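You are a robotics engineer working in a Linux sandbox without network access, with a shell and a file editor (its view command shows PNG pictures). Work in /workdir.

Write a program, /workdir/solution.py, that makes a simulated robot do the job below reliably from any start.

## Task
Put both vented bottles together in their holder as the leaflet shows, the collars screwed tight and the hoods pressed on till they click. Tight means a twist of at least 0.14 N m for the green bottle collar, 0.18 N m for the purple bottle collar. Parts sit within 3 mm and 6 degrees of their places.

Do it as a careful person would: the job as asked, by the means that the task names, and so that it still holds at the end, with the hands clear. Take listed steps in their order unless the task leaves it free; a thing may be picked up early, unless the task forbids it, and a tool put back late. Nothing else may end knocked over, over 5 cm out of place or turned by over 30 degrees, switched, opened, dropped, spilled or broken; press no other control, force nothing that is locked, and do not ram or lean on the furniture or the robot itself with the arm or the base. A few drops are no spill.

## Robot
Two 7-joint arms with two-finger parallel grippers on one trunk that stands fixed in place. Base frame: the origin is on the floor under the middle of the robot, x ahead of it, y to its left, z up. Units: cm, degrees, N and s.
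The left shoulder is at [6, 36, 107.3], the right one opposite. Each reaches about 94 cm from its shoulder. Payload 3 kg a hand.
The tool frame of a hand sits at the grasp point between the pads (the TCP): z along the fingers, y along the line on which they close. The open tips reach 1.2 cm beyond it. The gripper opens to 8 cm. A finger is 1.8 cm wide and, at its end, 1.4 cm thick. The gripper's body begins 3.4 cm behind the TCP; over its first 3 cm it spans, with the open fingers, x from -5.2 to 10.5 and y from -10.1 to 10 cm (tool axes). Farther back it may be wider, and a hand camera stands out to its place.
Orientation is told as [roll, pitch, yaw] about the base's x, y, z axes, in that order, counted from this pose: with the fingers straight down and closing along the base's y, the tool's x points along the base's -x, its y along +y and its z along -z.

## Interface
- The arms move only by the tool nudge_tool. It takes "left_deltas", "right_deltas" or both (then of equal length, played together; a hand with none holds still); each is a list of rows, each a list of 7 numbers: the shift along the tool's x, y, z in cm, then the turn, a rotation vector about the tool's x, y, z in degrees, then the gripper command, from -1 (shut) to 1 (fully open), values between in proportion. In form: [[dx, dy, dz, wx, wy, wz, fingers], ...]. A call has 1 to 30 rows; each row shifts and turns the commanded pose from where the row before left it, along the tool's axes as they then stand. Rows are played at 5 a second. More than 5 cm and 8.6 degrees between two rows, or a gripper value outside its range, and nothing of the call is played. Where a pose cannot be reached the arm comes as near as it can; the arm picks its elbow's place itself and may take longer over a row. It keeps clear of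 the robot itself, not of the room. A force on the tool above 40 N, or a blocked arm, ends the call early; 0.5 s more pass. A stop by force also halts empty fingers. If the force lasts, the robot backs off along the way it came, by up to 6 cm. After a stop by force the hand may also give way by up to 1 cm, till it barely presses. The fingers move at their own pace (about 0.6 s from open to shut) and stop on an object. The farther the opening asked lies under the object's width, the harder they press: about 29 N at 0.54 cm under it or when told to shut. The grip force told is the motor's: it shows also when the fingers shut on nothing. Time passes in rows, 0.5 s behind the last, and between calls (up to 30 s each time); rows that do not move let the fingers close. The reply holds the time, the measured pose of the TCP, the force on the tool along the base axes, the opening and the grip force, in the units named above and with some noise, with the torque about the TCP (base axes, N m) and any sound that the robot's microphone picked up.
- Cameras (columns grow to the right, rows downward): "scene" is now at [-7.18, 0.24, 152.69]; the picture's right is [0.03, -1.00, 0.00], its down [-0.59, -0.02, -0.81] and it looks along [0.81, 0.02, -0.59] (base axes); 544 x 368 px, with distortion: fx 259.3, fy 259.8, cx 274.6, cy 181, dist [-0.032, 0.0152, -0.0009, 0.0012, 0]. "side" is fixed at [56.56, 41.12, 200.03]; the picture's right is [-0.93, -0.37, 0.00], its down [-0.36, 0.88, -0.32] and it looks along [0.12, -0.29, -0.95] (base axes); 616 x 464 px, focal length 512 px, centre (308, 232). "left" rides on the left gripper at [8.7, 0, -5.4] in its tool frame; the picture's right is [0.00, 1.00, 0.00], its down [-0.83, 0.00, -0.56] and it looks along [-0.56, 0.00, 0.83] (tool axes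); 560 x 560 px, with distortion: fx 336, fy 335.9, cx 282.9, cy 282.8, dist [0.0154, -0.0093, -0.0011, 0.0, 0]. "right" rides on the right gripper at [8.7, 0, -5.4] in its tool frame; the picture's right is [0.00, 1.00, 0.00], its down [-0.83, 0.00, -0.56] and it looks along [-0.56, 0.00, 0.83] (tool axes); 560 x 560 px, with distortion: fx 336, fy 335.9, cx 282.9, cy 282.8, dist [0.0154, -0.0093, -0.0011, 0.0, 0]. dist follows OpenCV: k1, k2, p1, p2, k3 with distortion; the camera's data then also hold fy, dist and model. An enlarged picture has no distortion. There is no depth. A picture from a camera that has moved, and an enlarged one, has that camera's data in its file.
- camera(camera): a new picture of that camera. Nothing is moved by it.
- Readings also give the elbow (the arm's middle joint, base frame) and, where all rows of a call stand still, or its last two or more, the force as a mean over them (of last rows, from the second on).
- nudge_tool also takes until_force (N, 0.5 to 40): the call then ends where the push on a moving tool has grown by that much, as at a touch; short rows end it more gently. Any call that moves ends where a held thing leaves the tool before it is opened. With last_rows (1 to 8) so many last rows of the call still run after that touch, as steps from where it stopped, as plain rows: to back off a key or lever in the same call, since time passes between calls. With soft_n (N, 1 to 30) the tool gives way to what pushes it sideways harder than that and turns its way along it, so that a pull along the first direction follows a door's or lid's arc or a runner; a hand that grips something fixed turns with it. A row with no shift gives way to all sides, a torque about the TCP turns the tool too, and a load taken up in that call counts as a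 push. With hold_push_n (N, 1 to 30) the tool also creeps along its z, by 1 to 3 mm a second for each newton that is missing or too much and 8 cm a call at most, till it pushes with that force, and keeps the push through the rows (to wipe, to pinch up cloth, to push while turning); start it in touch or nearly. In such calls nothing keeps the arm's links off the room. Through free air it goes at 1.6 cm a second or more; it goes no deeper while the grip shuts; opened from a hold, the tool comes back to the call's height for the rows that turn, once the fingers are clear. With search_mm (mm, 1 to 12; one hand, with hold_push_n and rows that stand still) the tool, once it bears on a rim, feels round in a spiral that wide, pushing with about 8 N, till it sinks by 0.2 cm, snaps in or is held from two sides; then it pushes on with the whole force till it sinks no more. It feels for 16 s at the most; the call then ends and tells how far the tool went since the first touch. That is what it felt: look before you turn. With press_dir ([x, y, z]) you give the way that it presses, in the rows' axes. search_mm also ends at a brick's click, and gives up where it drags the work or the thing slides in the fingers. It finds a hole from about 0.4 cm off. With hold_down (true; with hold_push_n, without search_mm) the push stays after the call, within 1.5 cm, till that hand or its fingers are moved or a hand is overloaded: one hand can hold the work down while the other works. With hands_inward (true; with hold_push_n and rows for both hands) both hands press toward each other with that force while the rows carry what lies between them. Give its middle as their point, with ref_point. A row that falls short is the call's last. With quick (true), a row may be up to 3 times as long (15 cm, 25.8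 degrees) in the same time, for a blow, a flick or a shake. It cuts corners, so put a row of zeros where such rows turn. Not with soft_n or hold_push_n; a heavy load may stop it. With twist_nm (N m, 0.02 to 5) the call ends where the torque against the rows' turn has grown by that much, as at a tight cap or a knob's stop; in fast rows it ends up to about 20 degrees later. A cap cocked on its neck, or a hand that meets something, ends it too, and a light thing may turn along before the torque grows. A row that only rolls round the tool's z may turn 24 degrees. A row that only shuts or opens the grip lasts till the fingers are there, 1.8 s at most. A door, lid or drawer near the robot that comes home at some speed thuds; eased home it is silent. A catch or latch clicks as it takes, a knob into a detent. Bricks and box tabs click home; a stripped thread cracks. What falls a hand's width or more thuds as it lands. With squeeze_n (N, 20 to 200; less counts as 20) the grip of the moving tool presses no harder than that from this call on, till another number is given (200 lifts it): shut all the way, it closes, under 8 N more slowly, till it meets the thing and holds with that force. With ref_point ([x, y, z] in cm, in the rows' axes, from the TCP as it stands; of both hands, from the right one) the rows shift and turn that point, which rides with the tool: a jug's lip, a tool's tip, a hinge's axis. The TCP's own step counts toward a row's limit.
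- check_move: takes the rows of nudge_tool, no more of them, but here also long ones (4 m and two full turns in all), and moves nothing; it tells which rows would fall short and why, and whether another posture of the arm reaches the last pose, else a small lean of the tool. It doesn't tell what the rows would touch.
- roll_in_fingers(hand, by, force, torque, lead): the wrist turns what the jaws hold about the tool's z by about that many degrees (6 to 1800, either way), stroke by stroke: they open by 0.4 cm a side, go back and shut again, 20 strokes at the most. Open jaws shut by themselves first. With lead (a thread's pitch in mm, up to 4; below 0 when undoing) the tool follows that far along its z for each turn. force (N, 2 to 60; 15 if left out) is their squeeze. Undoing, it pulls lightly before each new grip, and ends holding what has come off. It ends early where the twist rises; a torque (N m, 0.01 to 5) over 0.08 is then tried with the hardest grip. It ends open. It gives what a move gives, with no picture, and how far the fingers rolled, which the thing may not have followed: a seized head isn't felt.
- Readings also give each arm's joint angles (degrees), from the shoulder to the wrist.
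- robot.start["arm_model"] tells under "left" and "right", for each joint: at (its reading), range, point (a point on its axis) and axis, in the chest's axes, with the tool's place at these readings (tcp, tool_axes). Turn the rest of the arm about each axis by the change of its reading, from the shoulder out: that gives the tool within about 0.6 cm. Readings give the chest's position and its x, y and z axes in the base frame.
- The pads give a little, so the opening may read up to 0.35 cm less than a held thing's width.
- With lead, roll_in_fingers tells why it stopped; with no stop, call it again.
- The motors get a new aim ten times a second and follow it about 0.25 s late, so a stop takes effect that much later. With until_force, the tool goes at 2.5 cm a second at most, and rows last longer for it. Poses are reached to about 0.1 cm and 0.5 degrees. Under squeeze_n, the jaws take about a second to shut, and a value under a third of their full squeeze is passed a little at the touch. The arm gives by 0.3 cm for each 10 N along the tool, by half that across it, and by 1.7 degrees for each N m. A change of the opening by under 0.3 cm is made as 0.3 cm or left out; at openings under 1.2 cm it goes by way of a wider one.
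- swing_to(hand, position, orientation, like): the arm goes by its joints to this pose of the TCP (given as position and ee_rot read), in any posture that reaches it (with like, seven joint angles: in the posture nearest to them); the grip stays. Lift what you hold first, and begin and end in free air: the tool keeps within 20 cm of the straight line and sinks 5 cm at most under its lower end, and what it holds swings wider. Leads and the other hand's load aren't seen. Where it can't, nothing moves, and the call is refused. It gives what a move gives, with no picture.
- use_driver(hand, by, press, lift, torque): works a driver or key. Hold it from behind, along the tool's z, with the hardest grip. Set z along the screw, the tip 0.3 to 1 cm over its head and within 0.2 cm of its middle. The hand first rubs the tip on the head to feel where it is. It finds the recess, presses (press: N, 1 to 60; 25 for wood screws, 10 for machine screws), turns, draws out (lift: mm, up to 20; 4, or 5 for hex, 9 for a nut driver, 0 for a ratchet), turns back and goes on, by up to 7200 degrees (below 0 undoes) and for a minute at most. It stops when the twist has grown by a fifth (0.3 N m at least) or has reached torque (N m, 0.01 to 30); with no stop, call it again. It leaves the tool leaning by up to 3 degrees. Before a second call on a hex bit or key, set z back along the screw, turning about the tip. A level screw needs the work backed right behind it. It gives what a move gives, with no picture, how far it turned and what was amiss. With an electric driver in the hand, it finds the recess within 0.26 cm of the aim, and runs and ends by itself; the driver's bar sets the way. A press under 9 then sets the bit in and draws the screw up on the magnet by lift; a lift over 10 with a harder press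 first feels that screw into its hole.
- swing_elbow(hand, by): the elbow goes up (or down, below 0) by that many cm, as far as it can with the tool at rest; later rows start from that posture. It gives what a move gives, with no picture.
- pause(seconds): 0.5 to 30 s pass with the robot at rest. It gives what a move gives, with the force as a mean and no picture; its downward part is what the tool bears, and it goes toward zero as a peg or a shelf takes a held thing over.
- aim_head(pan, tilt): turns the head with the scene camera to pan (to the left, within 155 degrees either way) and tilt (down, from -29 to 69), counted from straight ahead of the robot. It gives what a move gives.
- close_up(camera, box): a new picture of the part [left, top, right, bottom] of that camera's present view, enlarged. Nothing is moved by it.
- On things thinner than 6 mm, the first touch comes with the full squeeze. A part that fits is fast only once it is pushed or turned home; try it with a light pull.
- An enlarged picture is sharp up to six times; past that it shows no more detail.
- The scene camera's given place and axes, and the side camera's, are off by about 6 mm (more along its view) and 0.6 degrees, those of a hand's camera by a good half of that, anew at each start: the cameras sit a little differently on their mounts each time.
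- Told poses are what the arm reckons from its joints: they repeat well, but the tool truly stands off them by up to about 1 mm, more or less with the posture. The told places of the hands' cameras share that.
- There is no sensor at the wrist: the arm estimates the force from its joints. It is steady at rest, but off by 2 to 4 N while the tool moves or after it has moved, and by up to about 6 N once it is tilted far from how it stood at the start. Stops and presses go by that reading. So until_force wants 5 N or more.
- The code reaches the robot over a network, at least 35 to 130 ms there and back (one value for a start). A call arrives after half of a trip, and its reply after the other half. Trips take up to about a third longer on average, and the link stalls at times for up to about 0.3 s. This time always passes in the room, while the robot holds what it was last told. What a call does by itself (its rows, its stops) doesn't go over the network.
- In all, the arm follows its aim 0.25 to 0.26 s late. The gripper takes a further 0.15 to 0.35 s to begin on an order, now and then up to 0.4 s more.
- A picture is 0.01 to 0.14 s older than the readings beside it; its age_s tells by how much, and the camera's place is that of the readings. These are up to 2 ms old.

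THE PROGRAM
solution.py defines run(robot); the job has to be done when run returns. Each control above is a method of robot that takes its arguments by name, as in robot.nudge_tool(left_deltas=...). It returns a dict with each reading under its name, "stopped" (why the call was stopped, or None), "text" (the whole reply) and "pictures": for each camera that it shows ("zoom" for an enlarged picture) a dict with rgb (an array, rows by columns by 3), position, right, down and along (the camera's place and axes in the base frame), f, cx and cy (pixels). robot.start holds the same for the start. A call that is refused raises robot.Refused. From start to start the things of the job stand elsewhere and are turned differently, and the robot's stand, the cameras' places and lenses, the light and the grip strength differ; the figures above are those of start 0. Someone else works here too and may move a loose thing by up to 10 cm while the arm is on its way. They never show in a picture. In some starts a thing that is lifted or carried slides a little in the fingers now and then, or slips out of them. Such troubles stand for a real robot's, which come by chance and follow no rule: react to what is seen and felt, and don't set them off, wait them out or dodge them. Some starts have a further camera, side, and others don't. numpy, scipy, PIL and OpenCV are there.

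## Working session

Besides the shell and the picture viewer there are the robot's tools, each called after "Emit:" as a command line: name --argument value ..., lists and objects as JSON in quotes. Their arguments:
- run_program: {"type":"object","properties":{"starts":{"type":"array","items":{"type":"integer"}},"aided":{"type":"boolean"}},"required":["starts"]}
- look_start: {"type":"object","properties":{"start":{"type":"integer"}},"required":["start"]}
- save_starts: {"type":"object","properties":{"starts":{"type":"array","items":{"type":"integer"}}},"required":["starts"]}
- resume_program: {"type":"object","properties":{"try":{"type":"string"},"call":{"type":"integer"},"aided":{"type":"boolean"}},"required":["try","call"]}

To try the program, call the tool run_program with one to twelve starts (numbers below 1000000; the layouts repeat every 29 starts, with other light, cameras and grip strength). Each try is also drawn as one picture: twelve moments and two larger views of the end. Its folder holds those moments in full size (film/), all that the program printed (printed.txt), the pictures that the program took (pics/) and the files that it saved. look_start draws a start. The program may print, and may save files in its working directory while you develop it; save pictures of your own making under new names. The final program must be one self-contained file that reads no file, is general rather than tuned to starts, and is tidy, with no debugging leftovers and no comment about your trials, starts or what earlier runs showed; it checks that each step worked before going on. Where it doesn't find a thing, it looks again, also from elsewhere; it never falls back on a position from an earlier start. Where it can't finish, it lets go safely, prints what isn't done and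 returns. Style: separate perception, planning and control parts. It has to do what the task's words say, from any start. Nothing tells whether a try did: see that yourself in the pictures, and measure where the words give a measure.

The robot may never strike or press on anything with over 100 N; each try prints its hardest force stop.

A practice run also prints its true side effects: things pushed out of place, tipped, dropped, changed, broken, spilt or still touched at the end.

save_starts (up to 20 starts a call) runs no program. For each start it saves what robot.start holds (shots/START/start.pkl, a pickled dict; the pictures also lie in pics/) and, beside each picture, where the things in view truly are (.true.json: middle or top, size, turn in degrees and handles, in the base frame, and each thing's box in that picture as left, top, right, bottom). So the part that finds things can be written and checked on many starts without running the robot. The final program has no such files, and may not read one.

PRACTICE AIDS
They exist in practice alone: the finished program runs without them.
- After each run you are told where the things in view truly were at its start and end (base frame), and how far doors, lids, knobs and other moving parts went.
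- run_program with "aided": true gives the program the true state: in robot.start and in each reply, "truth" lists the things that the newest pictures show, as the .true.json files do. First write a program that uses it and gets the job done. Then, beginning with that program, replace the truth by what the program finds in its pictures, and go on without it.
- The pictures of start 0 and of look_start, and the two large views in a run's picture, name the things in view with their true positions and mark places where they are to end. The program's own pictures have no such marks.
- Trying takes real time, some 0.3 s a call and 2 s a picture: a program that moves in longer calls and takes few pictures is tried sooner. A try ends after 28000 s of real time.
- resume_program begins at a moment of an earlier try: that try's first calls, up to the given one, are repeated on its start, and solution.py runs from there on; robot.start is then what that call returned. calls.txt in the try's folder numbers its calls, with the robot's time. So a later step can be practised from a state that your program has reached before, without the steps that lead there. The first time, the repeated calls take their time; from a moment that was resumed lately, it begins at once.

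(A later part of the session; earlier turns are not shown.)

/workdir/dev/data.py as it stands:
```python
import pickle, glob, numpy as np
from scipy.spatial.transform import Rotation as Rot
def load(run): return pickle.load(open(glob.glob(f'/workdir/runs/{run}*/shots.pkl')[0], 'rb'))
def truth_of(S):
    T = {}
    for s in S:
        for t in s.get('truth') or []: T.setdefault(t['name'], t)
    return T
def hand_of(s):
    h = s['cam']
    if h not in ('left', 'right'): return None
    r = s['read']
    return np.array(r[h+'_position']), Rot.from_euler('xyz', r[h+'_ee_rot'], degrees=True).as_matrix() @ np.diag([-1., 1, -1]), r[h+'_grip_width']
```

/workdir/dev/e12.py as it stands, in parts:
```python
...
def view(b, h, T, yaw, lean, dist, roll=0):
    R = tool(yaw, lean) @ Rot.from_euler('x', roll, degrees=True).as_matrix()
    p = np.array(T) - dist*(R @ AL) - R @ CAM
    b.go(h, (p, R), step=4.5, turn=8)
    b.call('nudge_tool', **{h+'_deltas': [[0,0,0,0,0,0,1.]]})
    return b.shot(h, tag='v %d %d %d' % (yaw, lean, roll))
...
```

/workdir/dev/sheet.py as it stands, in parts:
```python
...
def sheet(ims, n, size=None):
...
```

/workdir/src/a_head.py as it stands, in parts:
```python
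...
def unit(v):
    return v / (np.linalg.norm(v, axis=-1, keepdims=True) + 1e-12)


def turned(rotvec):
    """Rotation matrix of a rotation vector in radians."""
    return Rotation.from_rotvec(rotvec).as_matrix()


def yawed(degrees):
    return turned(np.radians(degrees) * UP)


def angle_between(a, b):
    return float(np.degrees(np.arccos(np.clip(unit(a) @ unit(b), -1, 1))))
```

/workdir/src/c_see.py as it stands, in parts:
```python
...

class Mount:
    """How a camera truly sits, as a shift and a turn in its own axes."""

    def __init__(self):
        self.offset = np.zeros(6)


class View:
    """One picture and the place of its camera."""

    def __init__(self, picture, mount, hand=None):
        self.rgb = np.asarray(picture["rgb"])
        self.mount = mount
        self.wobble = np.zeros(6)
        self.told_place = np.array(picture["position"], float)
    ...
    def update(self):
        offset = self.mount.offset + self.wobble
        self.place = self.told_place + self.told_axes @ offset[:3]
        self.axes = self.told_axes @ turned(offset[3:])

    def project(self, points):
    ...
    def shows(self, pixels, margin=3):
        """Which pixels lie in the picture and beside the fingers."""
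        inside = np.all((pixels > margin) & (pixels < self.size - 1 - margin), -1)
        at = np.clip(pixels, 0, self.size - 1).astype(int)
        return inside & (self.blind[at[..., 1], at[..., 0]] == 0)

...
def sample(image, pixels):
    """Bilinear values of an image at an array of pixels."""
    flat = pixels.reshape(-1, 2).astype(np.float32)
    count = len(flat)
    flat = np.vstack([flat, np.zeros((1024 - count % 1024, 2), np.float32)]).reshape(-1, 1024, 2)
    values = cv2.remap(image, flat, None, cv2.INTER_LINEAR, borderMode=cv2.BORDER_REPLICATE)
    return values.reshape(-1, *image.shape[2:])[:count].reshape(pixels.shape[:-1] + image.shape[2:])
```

```bash
cd /workdir; cat > src/b_model.py <<'EOF'
# ----------------------------------------------------------------------------
# What the parts and the hand look like
# ----------------------------------------------------------------------------

PIXEL_ORIGIN = 0.5


def block(x, y, z):
    """The eight corners of a box given by three ranges."""
    return np.array([[a, b, c] for a in x for b in y for c in z], float)


# One finger in tool axes, y counted from its pad, with a margin all round.
FINGER_BLOCKS = [block((-1.1, 1.1), (-0.12, 1.7), (-0.9, 1.4)),
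                 np.vstack([block((-1.2, 1.2), (0.2, 2.0), (-0.9, -0.5)),
                            block((-1.4, 1.4), (0.8, 3.6), (-3.6, -2.6))])]


class Piece:
    """A solid of revolution: a closed line of (radius, height) points round an upright axis."""

    CELL = 0.02

    def __init__(self, profile, at=(0.0, 0.0), mute=()):
        self.profile = np.array(profile, float)
        self.at = np.array([*at, 0.0])
        self.mute = set(mute)
        self.radius, self.height = self.profile.max(0)
        self.low = self.profile[:, 1].min()
        cells = (self.profile + [0, 0.2]) / self.CELL
        self.solid = np.zeros((int(cells[:, 1].max()) + 12, int(cells[:, 0].max()) + 12), np.uint8)
        cv2.fillPoly(self.solid, [np.round(cells * 8).astype(np.int32)], 1, shift=3)
        self.solid = cv2.erode(self.solid, np.ones((5, 5), np.uint8), borderType=cv2.BORDER_REPLICATE)

    def holds(self, points):
        """Which points, in the part's axes, lie inside the material."""
        q = points - self.at
        column = np.minimum(np.hypot(q[..., 0], q[..., 1]) / self.CELL + 0.5, self.solid.shape[1] - 1)
        row = np.clip((q[..., 2] + 0.2) / self.CELL + 0.5, 0, self.solid.shape[0] - 1)
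        return self.solid[row.astype(int), column.astype(int)] > 0

    def hides(self, points, eye):
        """Which points the eye can't see for this piece."""
        way = unit(eye - points)
        to_middle = self.at + UP * (self.low + self.height) / 2 - points
        reach = np.hypot(self.radius, (self.height - self.low) / 2)
        nearest = np.sum(to_middle * way, -1)
        chord = reach ** 2 - np.sum(to_middle ** 2, -1) + nearest ** 2
        half = np.sqrt(np.maximum(chord, 0))
        first = np.maximum(nearest - half, 0.05)
        last = np.minimum(nearest + half, np.linalg.norm(eye - points, axis=-1))
        tried = last > first
        steps = first[tried, None] + (last - first)[tried, None] * np.linspace(0, 1, 72)
        hidden = np.zeros(len(points), bool)
        hidden[tried] = self.holds(points[tried, None] + steps[..., None] * way[tried, None]).any(1)
        return hidden

    def edges(self, eye, spacing):
        """Points on rings and side lines: place, tangent, whether on a crease, profile index."""
        found = []
        to_eye = eye - self.at
        bearing, distance = np.arctan2(to_eye[1], to_eye[0]), np.hypot(*to_eye[:2])
        count = len(self.profile)
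        for i, (r, z) in enumerate(self.profile):
            if i in self.mute or r < 0.1:
                continue
            before, after = self.profile[i] - self.profile[i - 1], self.profile[(i + 1) % count] - self.profile[i]
            a = bearing + np.linspace(0, 2 * np.pi, max(10, int(2 * np.pi * r / spacing)), endpoint=False)
            ring = np.stack([r * np.cos(a), r * np.sin(a), np.full_like(a, z)], -1)
            along = np.stack([-np.sin(a), np.cos(a), 0 * a], -1)
            found.append((ring, along, np.full(len(a), angle_between(before, after) > 38), np.full(len(a), i + 0.0)))
            if abs(after[1]) < 0.3 or (i + 1) % count in self.mute:
                continue
            slope = after[0] / after[1]
            cosine = (r + slope * (to_eye[2] - z)) / max(distance, 1e-6)
            if abs(cosine) < 1:
                n = max(1, int(np.linalg.norm(after) / spacing))
                share = (np.arange(n) + 0.5) / n
                for a in bearing + np.arccos(cosine) * np.array([1, -1]):
                    spread = np.array([[np.cos(a), np.sin(a), 0], [0, 0, 1]])
                    found.append(((self.profile[i] + share[:, None] * after) @ spread,
                                  np.tile(unit(after @ spread), (n, 1)), np.zeros(n, bool), i + share))
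        points, along, crease, index = (np.concatenate(column) for column in zip(*found))
        return points + self.at, along, crease, index


class Shape:
    """A kind of thing: its pieces, its paint and, for a bottle, the heights of its painted band."""

    def __init__(self, pieces, paint, band=None, plate=None):
        self.pieces, self.paint, self.band, self.plate = pieces, paint, band, plate
        self.radius = max(p.radius for p in pieces)
        self.height = max(p.height for p in pieces)


def bottle_shape(neck, height, paint):
    body = neck + 0.6
    profile = [(0, 0), (body, 0), (body, height - 4.1), (body, height - 3.4), (body, height - 3.2),
               (neck, height - 2.0), (neck, height), (0, height)]
    return Shape([Piece(profile)], paint, band=(2, 3))


def vent_shape(neck, length):
    knob = neck - 1.05
    profile = [(0, 0), (0.4, 0), (0.4, length - 2.4), (neck - 0.8, length - 2.4), (neck - 0.35, length - 1.8),
               (neck - 0.35, length - 1.55), (neck, length - 1.55), (neck, length - 1.3), (knob, length - 1.3),
               (knob, length - 0.2), (knob - 0.2, length), (0, length)]
    return Shape([Piece(profile)], "blue")


def teat_shape(neck):
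    profile = [(0, 0), (neck, 0), (neck, 0.25), (neck - 0.55, 0.25), (neck - 0.55, 1.4), (0.55, 2.8),
               (0.62, 3.6), (0.5, 4.0), (0, 4.0)]
    return Shape([Piece(profile)], "tan")


def collar_shape(neck, paint):
    profile = [(neck + 0.1, 0), (neck + 0.5, 0), (neck + 0.5, 1.6), (neck + 0.15, 1.6), (neck + 0.15, 2.05),
               (neck, 2.2), (neck - 0.47, 2.2), (neck - 0.47, 1.6), (neck + 0.1, 1.6)]
    return Shape([Piece(profile)], paint)


def hood_shape(neck, paint):
    profile = [(0, 0), (neck + 0.5, 0), (neck + 0.5, 2.0), (neck - 0.3, 4.2), (neck - 0.8, 4.5), (0, 4.5)]
    return Shape([Piece(profile)], paint)


def cup_piece(bore, along):
    profile = [(0, 0), (bore + 0.55, 0), (bore + 0.55, 0.8), (bore + 0.55, 3.6), (bore + 0.25, 3.6),
               (bore, 3.2), (bore, 0.8), (0, 0.8)]
    return Piece(profile, at=(along, 0), mute=(1,))
EOF
cat >> src/c_see.py <<'EOF'


class Body:
    """A thing of a known shape: where the middle of its foot is and how it is turned."""

    def __init__(self, shape, place, axes=None):
        self.shape = shape
        self.place = np.array(place, float)
        self.axes = np.eye(3) if axes is None else np.array(axes, float)

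    @property
    def axis(self):
        return self.axes[:, 2]

    @property
    def tilt(self):
        return angle_between(self.axis, UP)

    def at(self, height):
        """The point on the axis at this height above the foot."""
        return self.place + height * self.axis

    def local(self, points):
        return (points - self.place) @ self.axes

    def world(self, points):
        return self.place + points @ self.axes.T

    def hides(self, points, eye):
        points, eye = self.local(points), self.local(eye)
        return np.any([piece.hides(points, eye) for piece in self.shape.pieces], 0)


class Outline:
    """The edges of a body that a view should show.

    points are in the body's axes and normals in the picture's. Where border is
    set, the body's paint ends at the edge and the normal points away from it.
    """

    def __init__(self, body, view, others=(), spacing=5.0):
        self.body, self.view = body, view
        shape, eye = body.shape, body.local(view.place)
        scale = view.scale(body.at(shape.height / 2))
        columns = zip(*(piece.edges(eye, min(spacing / scale, 0.45)) for piece in shape.pieces))
        points, along, crease, index = (np.concatenate(column) for column in columns)
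        world = body.world(points)
        pixels = view.project(world)
        seen = view.shows(pixels)
        seen[seen] = ~body.hides(world[seen], view.place)
        self.share_in_view = view.shows(pixels).mean()
        own = max(seen.sum(), 1)
        for other in others:
            seen[seen] = ~other.hides(world[seen], view.place)
        self.share_in_view *= seen.sum() / own
        points, along, crease, index, world, pixels = (v[seen] for v in (points, along, crease, index, world, pixels))
        tangents = unit(view.project(world + 0.02 * along @ body.axes.T) - pixels)
        normals = tangents[:, ::-1] * [1, -1]
        outward = np.zeros(len(points))
        if len(points):
            cover = self._silhouette()
            outward = sample(cover, pixels - 0.9 * normals) - sample(cover, pixels + 0.9 * normals)
        border = np.abs(outward) > 0.75
        keep = border | crease
        if shape.band:
            rising = np.sign(np.sum((view.project(world + 0.1 * body.axis) - pixels) * normals, -1))
            outward = rising * ((index == shape.band[1]) * 1.0 - (index == shape.band[0]))
            border = outward != 0
            keep |= border
        normals *= np.where(outward < 0, -1, 1)[:, None]
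        self.points, self.normals, self.border, self.index = points[keep], normals[keep], border[keep], index[keep]
        self.found = np.zeros((len(self.points), 2))
        self.weights = np.zeros(len(self.points))

    def _silhouette(self):
        cover = np.zeros(self.view.rgb.shape[:2], np.uint8)
        a = np.linspace(0, 2 * np.pi, 48, endpoint=False)
        for piece in self.body.shape.pieces:
            r, z = piece.profile[:, :1], piece.profile[:, 1:]
            rings = np.stack([r * np.cos(a), r * np.sin(a), z + 0 * a], -1) + piece.at
            pixels = np.round(self.view.project(self.body.world(rings)) * 16).astype(np.int32)
            for i in range(len(pixels)):
                hull = cv2.convexHull(np.vstack([pixels[i - 1], pixels[i]]))
                cv2.fillConvexPoly(cover, hull, 1, shift=4)
        return cover.astype(np.float32)

    def pixels(self):
        return self.view.project(self.body.world(self.points))

    def misses(self):
        """How far, in pixels, the edges found lie from the model's."""
        return np.sum((self.found - self.pixels()) * self.normals, -1)

    def find_edges(self, reach):
        """Looks along each normal for the best step in colour within reach (pixels)."""
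        if not len(self.points):
            return
        step = 0.5
        offsets = np.arange(-np.ceil(reach) - 2, np.ceil(reach) + 2.1, step)
        pixels, normals = self.pixels(), self.normals
        rays = pixels[:, None] + offsets[:, None] * normals[:, None]
        sideways = (normals[:, ::-1] * [1, -1])[:, None]
        tone = sum(sample(self.view.tone, rays + k * sideways) for k in (-1.5, 0, 1.5)) / 3
        change = np.linalg.norm(tone[:, 3:] - tone[:, :-3], axis=-1) / (tone.mean((1, 2))[:, None] + 40)
        offsets = (offsets[3:] + offsets[:-3]) / 2
        peak = np.zeros(change.shape, bool)
        peak[:, 1:-1] = (change[:, 1:-1] >= change[:, :-2]) & (change[:, 1:-1] > change[:, 2:])
        merit = peak * np.sqrt(change) * np.exp(-0.5 * (offsets / reach) ** 2) * (np.abs(offsets) <= reach + 0.5)
        if self.border.any() and reach > 2:
            paint = sample(paint_map(self.view, self.body.shape.paint), rays)
            paint = ndimage.shift(paint, (0, 3), order=0, mode="nearest") - ndimage.shift(paint, (0, -3), order=0, mode="nearest")
            merit *= np.where(self.border[:, None], 0.3 + np.maximum(paint[:, 1:-2], 0), 1)
        best = np.clip(merit.argmax(1), 1, len(offsets) - 2)
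        rows = np.arange(len(best))
        a, b, c = (change[rows, best + k] for k in (-1, 0, 1))
        shift = np.clip(0.5 * (a - c) / np.minimum(a - 2 * b + c, -1e-6), -1, 1)
        self.found = pixels + (offsets[best] + step * shift)[:, None] * normals
        self.weights = (merit.max(1) > 0) * np.clip((b - 0.02) / 0.1, 0, 1)

    def rates(self):
        """Change of each miss with a shift and a turn of the body, and of the camera in its own axes."""
        world = self.body.world(self.points)
        pixels = self.view.project(world)
        pull = np.stack([np.sum((self.view.project(world + 1e-3 * e) - pixels) * self.normals, -1)
                         for e in np.eye(3)], -1) * 1e3
        of_body = np.hstack([pull, np.cross(world - self.body.place, pull)])
        of_camera = -np.hstack([pull @ self.view.axes, np.cross(world - self.view.place, pull) @ self.view.axes])
        return of_body, of_camera
EOF
cat > dev/lib.py <<'EOF'
import sys, glob, os
sys.path.insert(0, '/workdir/dev')
from data import *
for f in sorted(glob.glob('/workdir/src/[a-d]_*.py')): exec(compile(open(f).read(), f, 'exec'))
np.set_printoptions(precision=2, suppress=True, linewidth=170)
def draw(view, outlines, k=2, box=None):
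    im = cv2.resize(view.rgb, None, fx=k, fy=k, interpolation=cv2.INTER_CUBIC)
    for o in outlines:
        for p, b, w in zip(o.pixels(), o.border, o.weights):
            cv2.circle(im, tuple(np.round(((p+0.5)*k-0.5)*8).astype(int)), 8, (255, 0, 0) if b else (255, 255, 0), -1, cv2.LINE_AA, 3)
    cs, _ = cv2.findContours(cv2.resize(view.blind, None, fx=k, fy=k, interpolation=0), cv2.RETR_LIST, cv2.CHAIN_APPROX_SIMPLE)
    cv2.drawContours(im, cs, -1, (0, 255, 255), 1)
    if box is not None: im = im[int(box[1]*k):int(box[3]*k), int(box[0]*k):int(box[2]*k)]
    return im[::-1, ::-1].copy() if view.hand is not None else im
def save(ims, n, size=None, name='s'):
    from sheet import sheet
    cv2.imwrite(f'/workdir/dev/out/{name}.png', sheet(ims, n, size)[:, :, ::-1])
NAMES = {'left': dict(bottle='tall vented bottle', vent='wide vent tube', teat='wide latex teat', collar='green bottle collar', hood='green teat hood', rack='tall bottle rack'),
         'right': dict(bottle='short vented bottle', vent='narrow vent tube', teat='narrow latex teat', collar='purple bottle collar', hood='purple teat hood', rack='short bottle rack')}
def true_body(shape, t):
    return Body(shape, [*t['centre'][:2], t['foot_top_z'][0]], yawed(t['yaw']))
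EOF
cat > dev/t1.py <<'EOF'
exec(open('/workdir/dev/lib.py').read())
def shapes(h):
    N, H, c = (2.2, 13.5, 'green') if h == 'left' else (1.7, 10.5, 'purple')
    return dict(bottle=bottle_shape(N, H, c), vent=vent_shape(N, H-1.9), teat=teat_shape(N), collar=collar_shape(N, c), hood=hood_shape(N, 'pale '+c))
HOLDER = Shape([cup_piece(2.9, -5.17), cup_piece(2.4, 5.17)], 'tan')
# colour statistics
if __name__ == '__main__':
  for st in (2,3,4,5,6,7):
    S = load(f'017_start{st}'); T = truth_of(S)
    for h in ('left', 'right'):
        acc = {}
        for s in S:
            if s['cam'] != h or s['tag'][:2] != 'v ': continue
            v = View(s, Mount(), hand_of(s)); im = v.tone
            mx, mn = im.max(2), im.min(2); grey = (mx-mn < 0.25*mx) & (mx > 110) & (mx < 245)
            white = np.median(im[grey], 0); acc.setdefault('white', []).append(white[None])
            im = im/white
            for k, sh in shapes(h).items():
                b = true_body(sh, T[NAMES[h][k]]); e = unit((v.place-b.place)*[1,1,0])
                r, z = dict(bottle=(sh.radius, sh.height-3.75), vent=(0.6, sh.height-0.6), teat=(1, 1), collar=(sh.radius, 1.0), hood=(sh.radius, 1.5))[k]
                P = [b.at(z)+r*yawed(a)@e for a in range(-50, 51, 10)]; px = v.project(np.array(P)); px = px[v.shows(px)]
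                if len(px): acc.setdefault(k, []).append(sample(im, px))
            for k, t, P in (('holder', T['twin bottle holder'], [[0,a,0.8] for a in (-2,0,2)]+[[a,3.2,3.6] for a in (-5,)]), ('rack', T[NAMES[h]['rack']], [[a*(1 if h=='left' else -1),b,0.4] for a in (-9,-7,-5) for b in (-6,-3,0)])):
                px = v.project(true_body(HOLDER, t).world(np.array(P, float))); px = px[v.shows(px)]
                if len(px): acc.setdefault(k, []).append(sample(im, px))
        out = []
        for k, a in acc.items():
            a = np.vstack(a)
            if k == 'white': out.append(str(np.median(a, 0).astype(int))); continue
            hsv = cv2.cvtColor(a[None].astype(np.float32), cv2.COLOR_RGB2HSV)[0]; q = np.percentile(hsv, [15, 85], axis=0)
            out.append('%s %d-%d %.2f-%.2f v%.2f-%.2f' % (k[:4], *q[:,0], *q[:,1], *q[:,2]))
        if st in (2,4,5,7): print(st, h[0], '|'.join(out))
EOF
python dev/t1.py
```

```text
2 l [170 175 169]|bott 143-231 0.03-0.08 v0.93-1.32|teat 35-36 0.55-0.60 v0.65-1.06|coll 118-148 0.30-0.53 v0.32-0.54|hood 109-202 0.19-0.23 v0.61-1.12|hold 32-33 0.48-0.51 v0.66-0.95|rack 208-210 0.24-0.26 v0.67-0.77|vent 212-213 0.62-0.63 v0.59-1.06
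2 r [170 176 174]|bott 211-257 0.03-0.10 v0.91-1.30|vent 212-215 0.55-0.64 v0.69-0.85|teat 35-36 0.61-0.65 v0.52-0.85|coll 254-263 0.45-0.55 v0.27-0.58|hood 244-267 0.22-0.25 v0.68-1.19|hold 32-34 0.46-0.61 v0.42-1.00|rack 206-209 0.22-0.25 v0.58-0.67
4 l [175 186 185]|bott 118-139 0.07-0.38 v0.65-0.95|teat 35-37 0.43-0.57 v0.88-1.24|coll 116-121 0.50-0.54 v0.40-0.55|hood 113-124 0.22-0.25 v0.62-0.95|hold 33-60 0.03-0.51 v0.73-0.98|rack 206-209 0.24-0.25 v0.64-0.71|vent 211-212 0.46-0.60 v1.10-1.12
4 r [163 171 172]|bott 254-259 0.22-0.39 v0.65-0.95|teat 35-37 0.56-0.59 v0.63-1.01|coll 257-262 0.51-0.55 v0.37-0.65|hood 259-264 0.26-0.28 v0.71-1.00|hold 33-34 0.38-0.51 v0.78-1.03|rack 207-209 0.23-0.26 v0.58-0.69|vent 214-215 0.54-0.63 v0.79-0.97
5 l [159 165 165]|bott 118-141 0.12-0.47 v0.62-0.90|teat 35-37 0.44-0.57 v0.71-1.30|coll 115-122 0.51-0.56 v0.36-0.54|hood 115-131 0.21-0.25 v0.57-1.03|hold 32-34 0.29-0.52 v0.67-0.97|rack 206-211 0.24-0.27 v0.60-0.68|vent 212-214 0.61-0.64 v0.68-0.94
5 r [171 173 173]|bott 239-261 0.10-0.45 v0.79-1.08|teat 35-37 0.55-0.60 v0.62-1.08|coll 259-264 0.47-0.55 v0.41-0.62|hood 254-264 0.25-0.28 v0.73-1.14|hold 33-34 0.42-0.53 v0.63-0.98|rack 207-210 0.22-0.25 v0.57-0.72|vent 213-215 0.52-0.62 v0.78-0.98
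7 l [151 160 165]|bott 126-198 0.06-0.23 v0.77-1.11|teat 35-37 0.49-0.57 v0.59-1.21|coll 118-129 0.46-0.56 v0.26-0.53|hood 117-168 0.20-0.25 v0.48-1.05|hold 32-34 0.43-0.51 v0.64-0.89|rack 204-209 0.23-0.26 v0.53-0.61|vent 212-213 0.58-0.63 v0.62-1.30
7 r [139 150 154]|bott 221-247 0.06-0.13 v0.76-1.19|teat 34-37 0.56-0.65 v0.48-1.05|coll 256-263 0.49-0.59 v0.32-0.59|hood 252-262 0.25-0.29 v0.59-1.11|hold 32-34 0.44-0.56 v0.55-0.95|rack 206-211 0.23-0.27 v0.49-0.58|vent 213-215 0.54-0.70 v0.56-0.94
```

```bash
cd /workdir; python - <<'EOF'
import re
s=open('src/c_see.py').read()
s=s.replace('''class Mount:
    """How a camera truly sits, as a shift and a turn in its own axes."""

    def __init__(self):
        self.offset = np.zeros(6)
''','''class Mount:
    """What is known of one camera: how it truly sits (shift and turn in its own axes) and its white."""

    def __init__(self, picture):
        self.offset = np.zeros(6)
        tones = np.asarray(picture["rgb"], float)[::4, ::4].reshape(-1, 3)
        level = tones.mean(1)
        tones = tones[(level > np.percentile(level, 55)) & (tones.max(1) < 253)]
        tints = tones / tones.mean(1, keepdims=True)
        self.white = np.median(tints, 0)
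        for width in (0.08, 0.04, 0.03):
            weights = np.exp(-0.5 * np.sum((tints - self.white) ** 2, 1) / width ** 2) + 1e-9
            self.white = weights @ tints / weights.sum()
''')
s=s.replace('''class Body:''','''def ramp(value, zero, one):
    return np.clip((value - zero) / (one - zero), 0, 1)


def paint_map(view, paint):
    """How much each pixel looks like this paint, from 0 to 1."""
    if not view.paints:
        view.paints["hsv"] = cv2.split(cv2.cvtColor(view.tone / view.mount.white.astype(np.float32), cv2.COLOR_RGB2HSV))
    if paint not in view.paints:
        hue, saturation, value = view.paints["hsv"]
        middle, width, (a, b, c, d) = PAINTS[paint]
        likeness = ramp(np.abs(hue - middle), 2 * width, width) * ramp(saturation, a, b) * ramp(saturation, d, c)
        view.paints[paint] = (likeness * ramp(value, 12, 25)).astype(np.float32)
    return view.paints[paint]


class Body:''')
s+='''

def adjust(bodies, views, slacks, others=(), reaches=(4, 2.5, 1.5, 1.5), frame=np.eye(3), calibrate=False):
    """Moves bodies till their edges lie on those in the views; returns their outlines.

    A slack tells how far a body is expected to shift (cm) and turn (degrees) along the
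    axes of frame. With calibrate, the camera's mount and a common height are fitted too.
    """
    spread = [np.concatenate([slack[:3], np.radians(slack[3:])]) for slack in slacks]
    if calibrate:
        spread += [np.array(VIEW_SLACK)] * len(views) + [np.array(MOUNT_SLACK), np.array([1.5])]
    stiffness = 1 / np.concatenate(spread) ** 2
    moved = np.zeros(len(stiffness))
    shared = 6 * (len(bodies) + len(views))
    if calibrate:
        moved[shared:shared + 6] = views[0].mount.offset
    outlines = []
    for reach in reaches:
        outlines = [(i, j, Outline(body, view, [b for b in (*bodies, *others) if b is not body]))
                    for i, body in enumerate(bodies) for j, view in enumerate(views)]
        outlines = [(i, j, outline) for i, j, outline in outlines if len(outline.points) >= 6]
        for _ in range(2):
            for _, _, outline in outlines:
                outline.find_edges(reach * outline.blur)
            for _ in range(2):
                normal, side = np.diag(stiffness), -stiffness * moved
                for i, j, outline in outlines:
                    misses = outline.misses() / outline.blur
                    weights = outline.weights / (1 + (misses / (0.35 * reach)) ** 2) ** 2
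                    weights *= min(1, 60 / len(misses)) / (0.4 * outline.blur) ** 2
                    of_body, of_camera = outline.rates()
                    rates = np.zeros((len(misses), len(moved)))
                    rates[:, 6 * i:6 * i + 6] = np.hstack([of_body[:, :3] @ frame, of_body[:, 3:] @ frame])
                    if calibrate:
                        first = 6 * (len(bodies) + j)
                        rates[:, first:first + 6] = rates[:, shared:shared + 6] = of_camera
                        rates[:, -1] = of_body[:, 2]
                    normal += rates.T @ (rates * weights[:, None])
                    side += rates.T @ (weights * misses * outline.blur)
                step = np.linalg.solve(normal, side)
                moved += step
                for i, body in enumerate(bodies):
                    body.place = body.place + frame @ step[6 * i:6 * i + 3] + calibrate * step[-1] * UP
                    body.axes = turned(frame @ step[6 * i + 3:6 * i + 6]) @ body.axes
                if calibrate:
                    views[0].mount.offset = moved[shared:shared + 6].copy()
                    for j, view in enumerate(views):
                        view.wobble = moved[6 * (len(bodies) + j):][:6].copy()
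                        view.update()
    return [outline for _, _, outline in outlines]
'''
s=s.replace('''        columns = zip(*(piece''','''        self.blur = max(1.0, scale / 25)
        columns = zip(*(piece''')
open('src/c_see.py','w').write(s)
s=open('src/b_model.py').read()
s=s.replace('''PIXEL_ORIGIN = 0.5
''','''PIXEL_ORIGIN = 0.5
MOUNT_SLACK = (0.4, 0.4, 0.4, 0.008, 0.008, 0.008)
VIEW_SLACK = (0.04, 0.04, 0.04, 0.001, 0.001, 0.001)

# Hue, its half width, and the saturations at which likeness rises and falls.
PAINTS = {
    "tan": (34, 7, (0.22, 0.36, 1.0, 1.1)),
    "blue": (213, 8, (0.36, 0.48, 1.0, 1.1)),
    "slate": (208, 10, (0.11, 0.18, 0.34, 0.44)),
    "green": (119, 14, (0.27, 0.40, 1.0, 1.1)),
    "purple": (260, 12, (0.30, 0.42, 1.0, 1.1)),
    "green band": (122, 16, (0.10, 0.28, 1.0, 1.1)),
    "purple band": (258, 14, (0.12, 0.28, 1.0, 1.1)),
    "pale green": (118, 18, (0.07, 0.15, 0.34, 0.48)),
    "pale purple": (260, 14, (0.09, 0.17, 0.36, 0.48)),
}
''')
open('src/b_model.py','w').write(s)
s=open('dev/t1.py').read()
s=s[:s.index('# colour stat')].replace("bottle_shape(N, H, c)","bottle_shape(N, H, c+' band')")
open('dev/t1.py','w').write(s)
EOF
cat > dev/t2.py <<'EOF'
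exec(open('/workdir/dev/t1.py').read())
import time
UPR = np.array([1, 1, 0.01, 0.01, 0.01, 0.01]); UPY = np.array([1, 1, 0.01, 0.01, 0.01, 5])
def calib(S, h, sh=None, holder=None, tags=('v ',)):
    T = truth_of(S); sh = sh or shapes(h)
    m = Mount([s for s in S if s['cam'] == h][0])
    V = [View(s, m, hand_of(s)) for s in S if s['cam'] == h and s['tag'][:2] in tags]
    B = [true_body(x, T[NAMES[h][k]]) for k, x in sh.items()] + [true_body(holder or HOLDER, T['twin bottle holder'])]
    P0 = np.array([b.place for b in B])
    O = adjust(B, V, [UPR]*5+[UPY], reaches=(7, 5, 3, 2, 1.5, 1.5), calibrate=True)
    return m, V, B, O, np.array([b.place for b in B])-P0
if __name__ == '__main__':
    for st in (2, 3, 4, 5, 6, 7):
        S = load(f'017_start{st}')
        for h in ('left', 'right'):
            t = time.time(); m, V, B, O, E = calib(S, h)
            print(st, h[0], 'mount', m.offset[:3], np.degrees(m.offset[3:]), 'err', E.mean(0), E.std(0)[:2], 'rms', np.array([np.median(np.abs(np.concatenate([o.misses() for o in O if o.body is b]))) for b in B]), '%.1fs' % (time.time()-t))
            if st == 5 and h == 'left': save([draw(V[i], [o for o in O if o.view is V[i]], 2) for i in (0, 2)], 2, 900)
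EOF
python dev/t2.py
```

```text
2 l mount [-0.24 -0.28  0.05] [ 0.23 -0.16  0.07] err [-0.06 -0.18  0.18] [0.06 0.17] rms [0.7  0.91 0.36 0.3  0.33 0.57] 1.4s
2 r mount [-0.4  -0.29 -0.22] [ 0.1   0.14 -0.16] err [ 0.08 -0.07 -0.  ] [0.09 0.08] rms [0.8  0.63 0.28 0.45 0.28 0.6 ] 0.7s
3 l mount [-0.42  0.28  0.07] [-0.14 -0.08 -0.3 ] err [-0.05 -0.08  0.05] [0.17 0.16] rms [0.43 1.01 0.4  1.28 0.29 0.67] 1.3s
3 r mount [ 0.02 -0.03  0.11] [ 0.09  0.37 -0.49] err [-0.07 -0.07  0.08] [0.06 0.03] rms [0.76 0.68 0.27 0.33 0.34 0.61] 1.1s
4 l mount [-0.09  0.22 -0.57] [ 0.15 -0.03  0.15] err [ 0.02 -0.   -0.1 ] [0.27 0.13] rms [0.47 1.07 0.33 0.3  0.41 0.48] 1.2s
4 r mount [-0.15  0.34  0.66] [ 0.27 -0.07  0.08] err [ 0.06 -0.04  0.19] [0.06 0.12] rms [0.68 0.78 0.26 0.4  0.5  1.09] 1.1s
5 l mount [-0.17  0.16  0.78] [-0.02 -0.12 -0.36] err [-0.11 -0.07  0.07] [0.04 0.14] rms [0.57 1.01 0.43 0.42 0.35 0.76] 1.3s
5 r mount [-0.34  0.15  0.07] [0.27 0.07 0.23] err [ 0.02 -0.05  0.09] [0.06 0.03] rms [0.72 0.59 0.22 0.35 0.33 0.5 ] 1.2s
6 l mount [0.14 0.28 0.13] [-0.15 -0.2  -0.36] err [ 0.03 -0.09  0.19] [0.07 0.03] rms [0.53 0.54 0.34 0.26 0.33 0.42] 1.4s
6 r mount [0.27 0.04 0.65] [ 0.01  0.63 -0.15] err [-0.06  0.15  0.09] [0.18 0.3 ] rms [0.68 1.2  0.31 0.35 0.28 0.55] 0.7s
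7 l mount [-0.17 -0.03 -0.19] [ 0.17 -0.21  0.15] err [-0.05 -0.01  0.14] [0.09 0.03] rms [0.57 0.68 0.42 0.41 0.47 0.68] 1.3s
7 r mount [-0.09 -0.29  0.13] [-0.2  -0.03 -0.1 ] err [ 0.03 -0.03  0.12] [0.08 0.03] rms [0.76 0.59 0.32 0.46 0.41 0.62] 1.1s
```

View /workdir/dev/out/s.png

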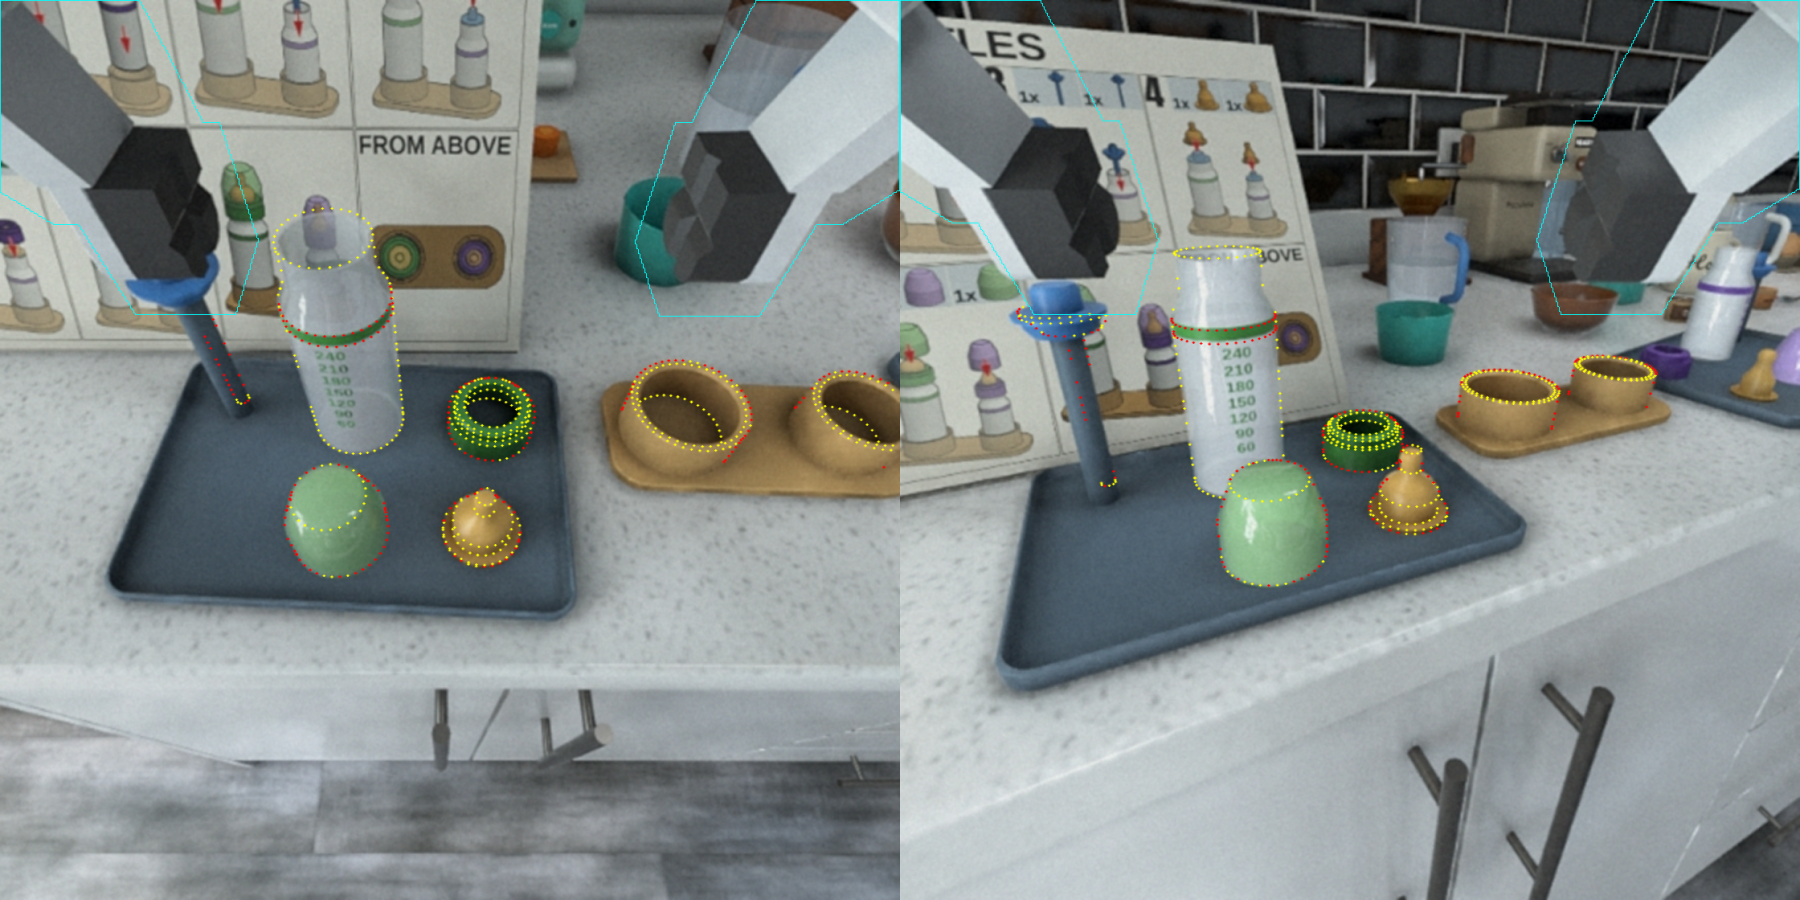

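```bash
cd /workdir; python - <<'EOF'
s=open('src/c_see.py').read()
s=s.replace('''outward = sample(cover, pixels - 0.9 * normals) - sample(cover, pixels + 0.9 * normals)
        border = np.abs(outward) > 0.75''','''outward = sample(cover, pixels - 1.5 * normals) - sample(cover, pixels + 1.5 * normals)
        border = np.abs(outward) > 0.6''')
open('src/c_see.py','w').write(s)
EOF
cat > dev/t3.py <<'EOF'
exec(open('/workdir/dev/t2.py').read().split("if __name__")[0])
def rectify(v, b, half, k=70, zc=None):
    # orthographic-like crop around body, upright
    c = v.project(b.at(b.shape.height/2 if zc is None else zc)); return c
S = load('017_start'+sys.argv[1]); ims = []
for h in ('left', 'right'):
    m, V, B, O, E = calib(S, h)
    for k, b in zip(shapes(h), B):
        for s in [s for s in S if s['tag'] == NAMES[h][k]][:1]:
            if k not in sys.argv[2:]: continue
            v = View(s, m, hand_of(s))
            O = adjust([b], [v], [np.array([.3,.3,.1,.01,.01,.01])], others=B, reaches=(5,3,2))
            im = cv2.resize(v.rgb, None, fx=1.5, fy=1.5, interpolation=cv2.INTER_CUBIC)
            o = Outline(b, v, spacing=9)
            for p, bo in zip(o.pixels(), o.border): cv2.circle(im, tuple(np.round(((p+0.5)*1.5-0.5)*8).astype(int)), 10, (255,0,0) if bo else (255,255,0), -1, cv2.LINE_AA, 3)
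            ims.append(im[::-1, ::-1][120:740, 110:730])
save(ims, 3)
EOF
python dev/t3.py 5 vent teat collar
```

```text
(no output)
```

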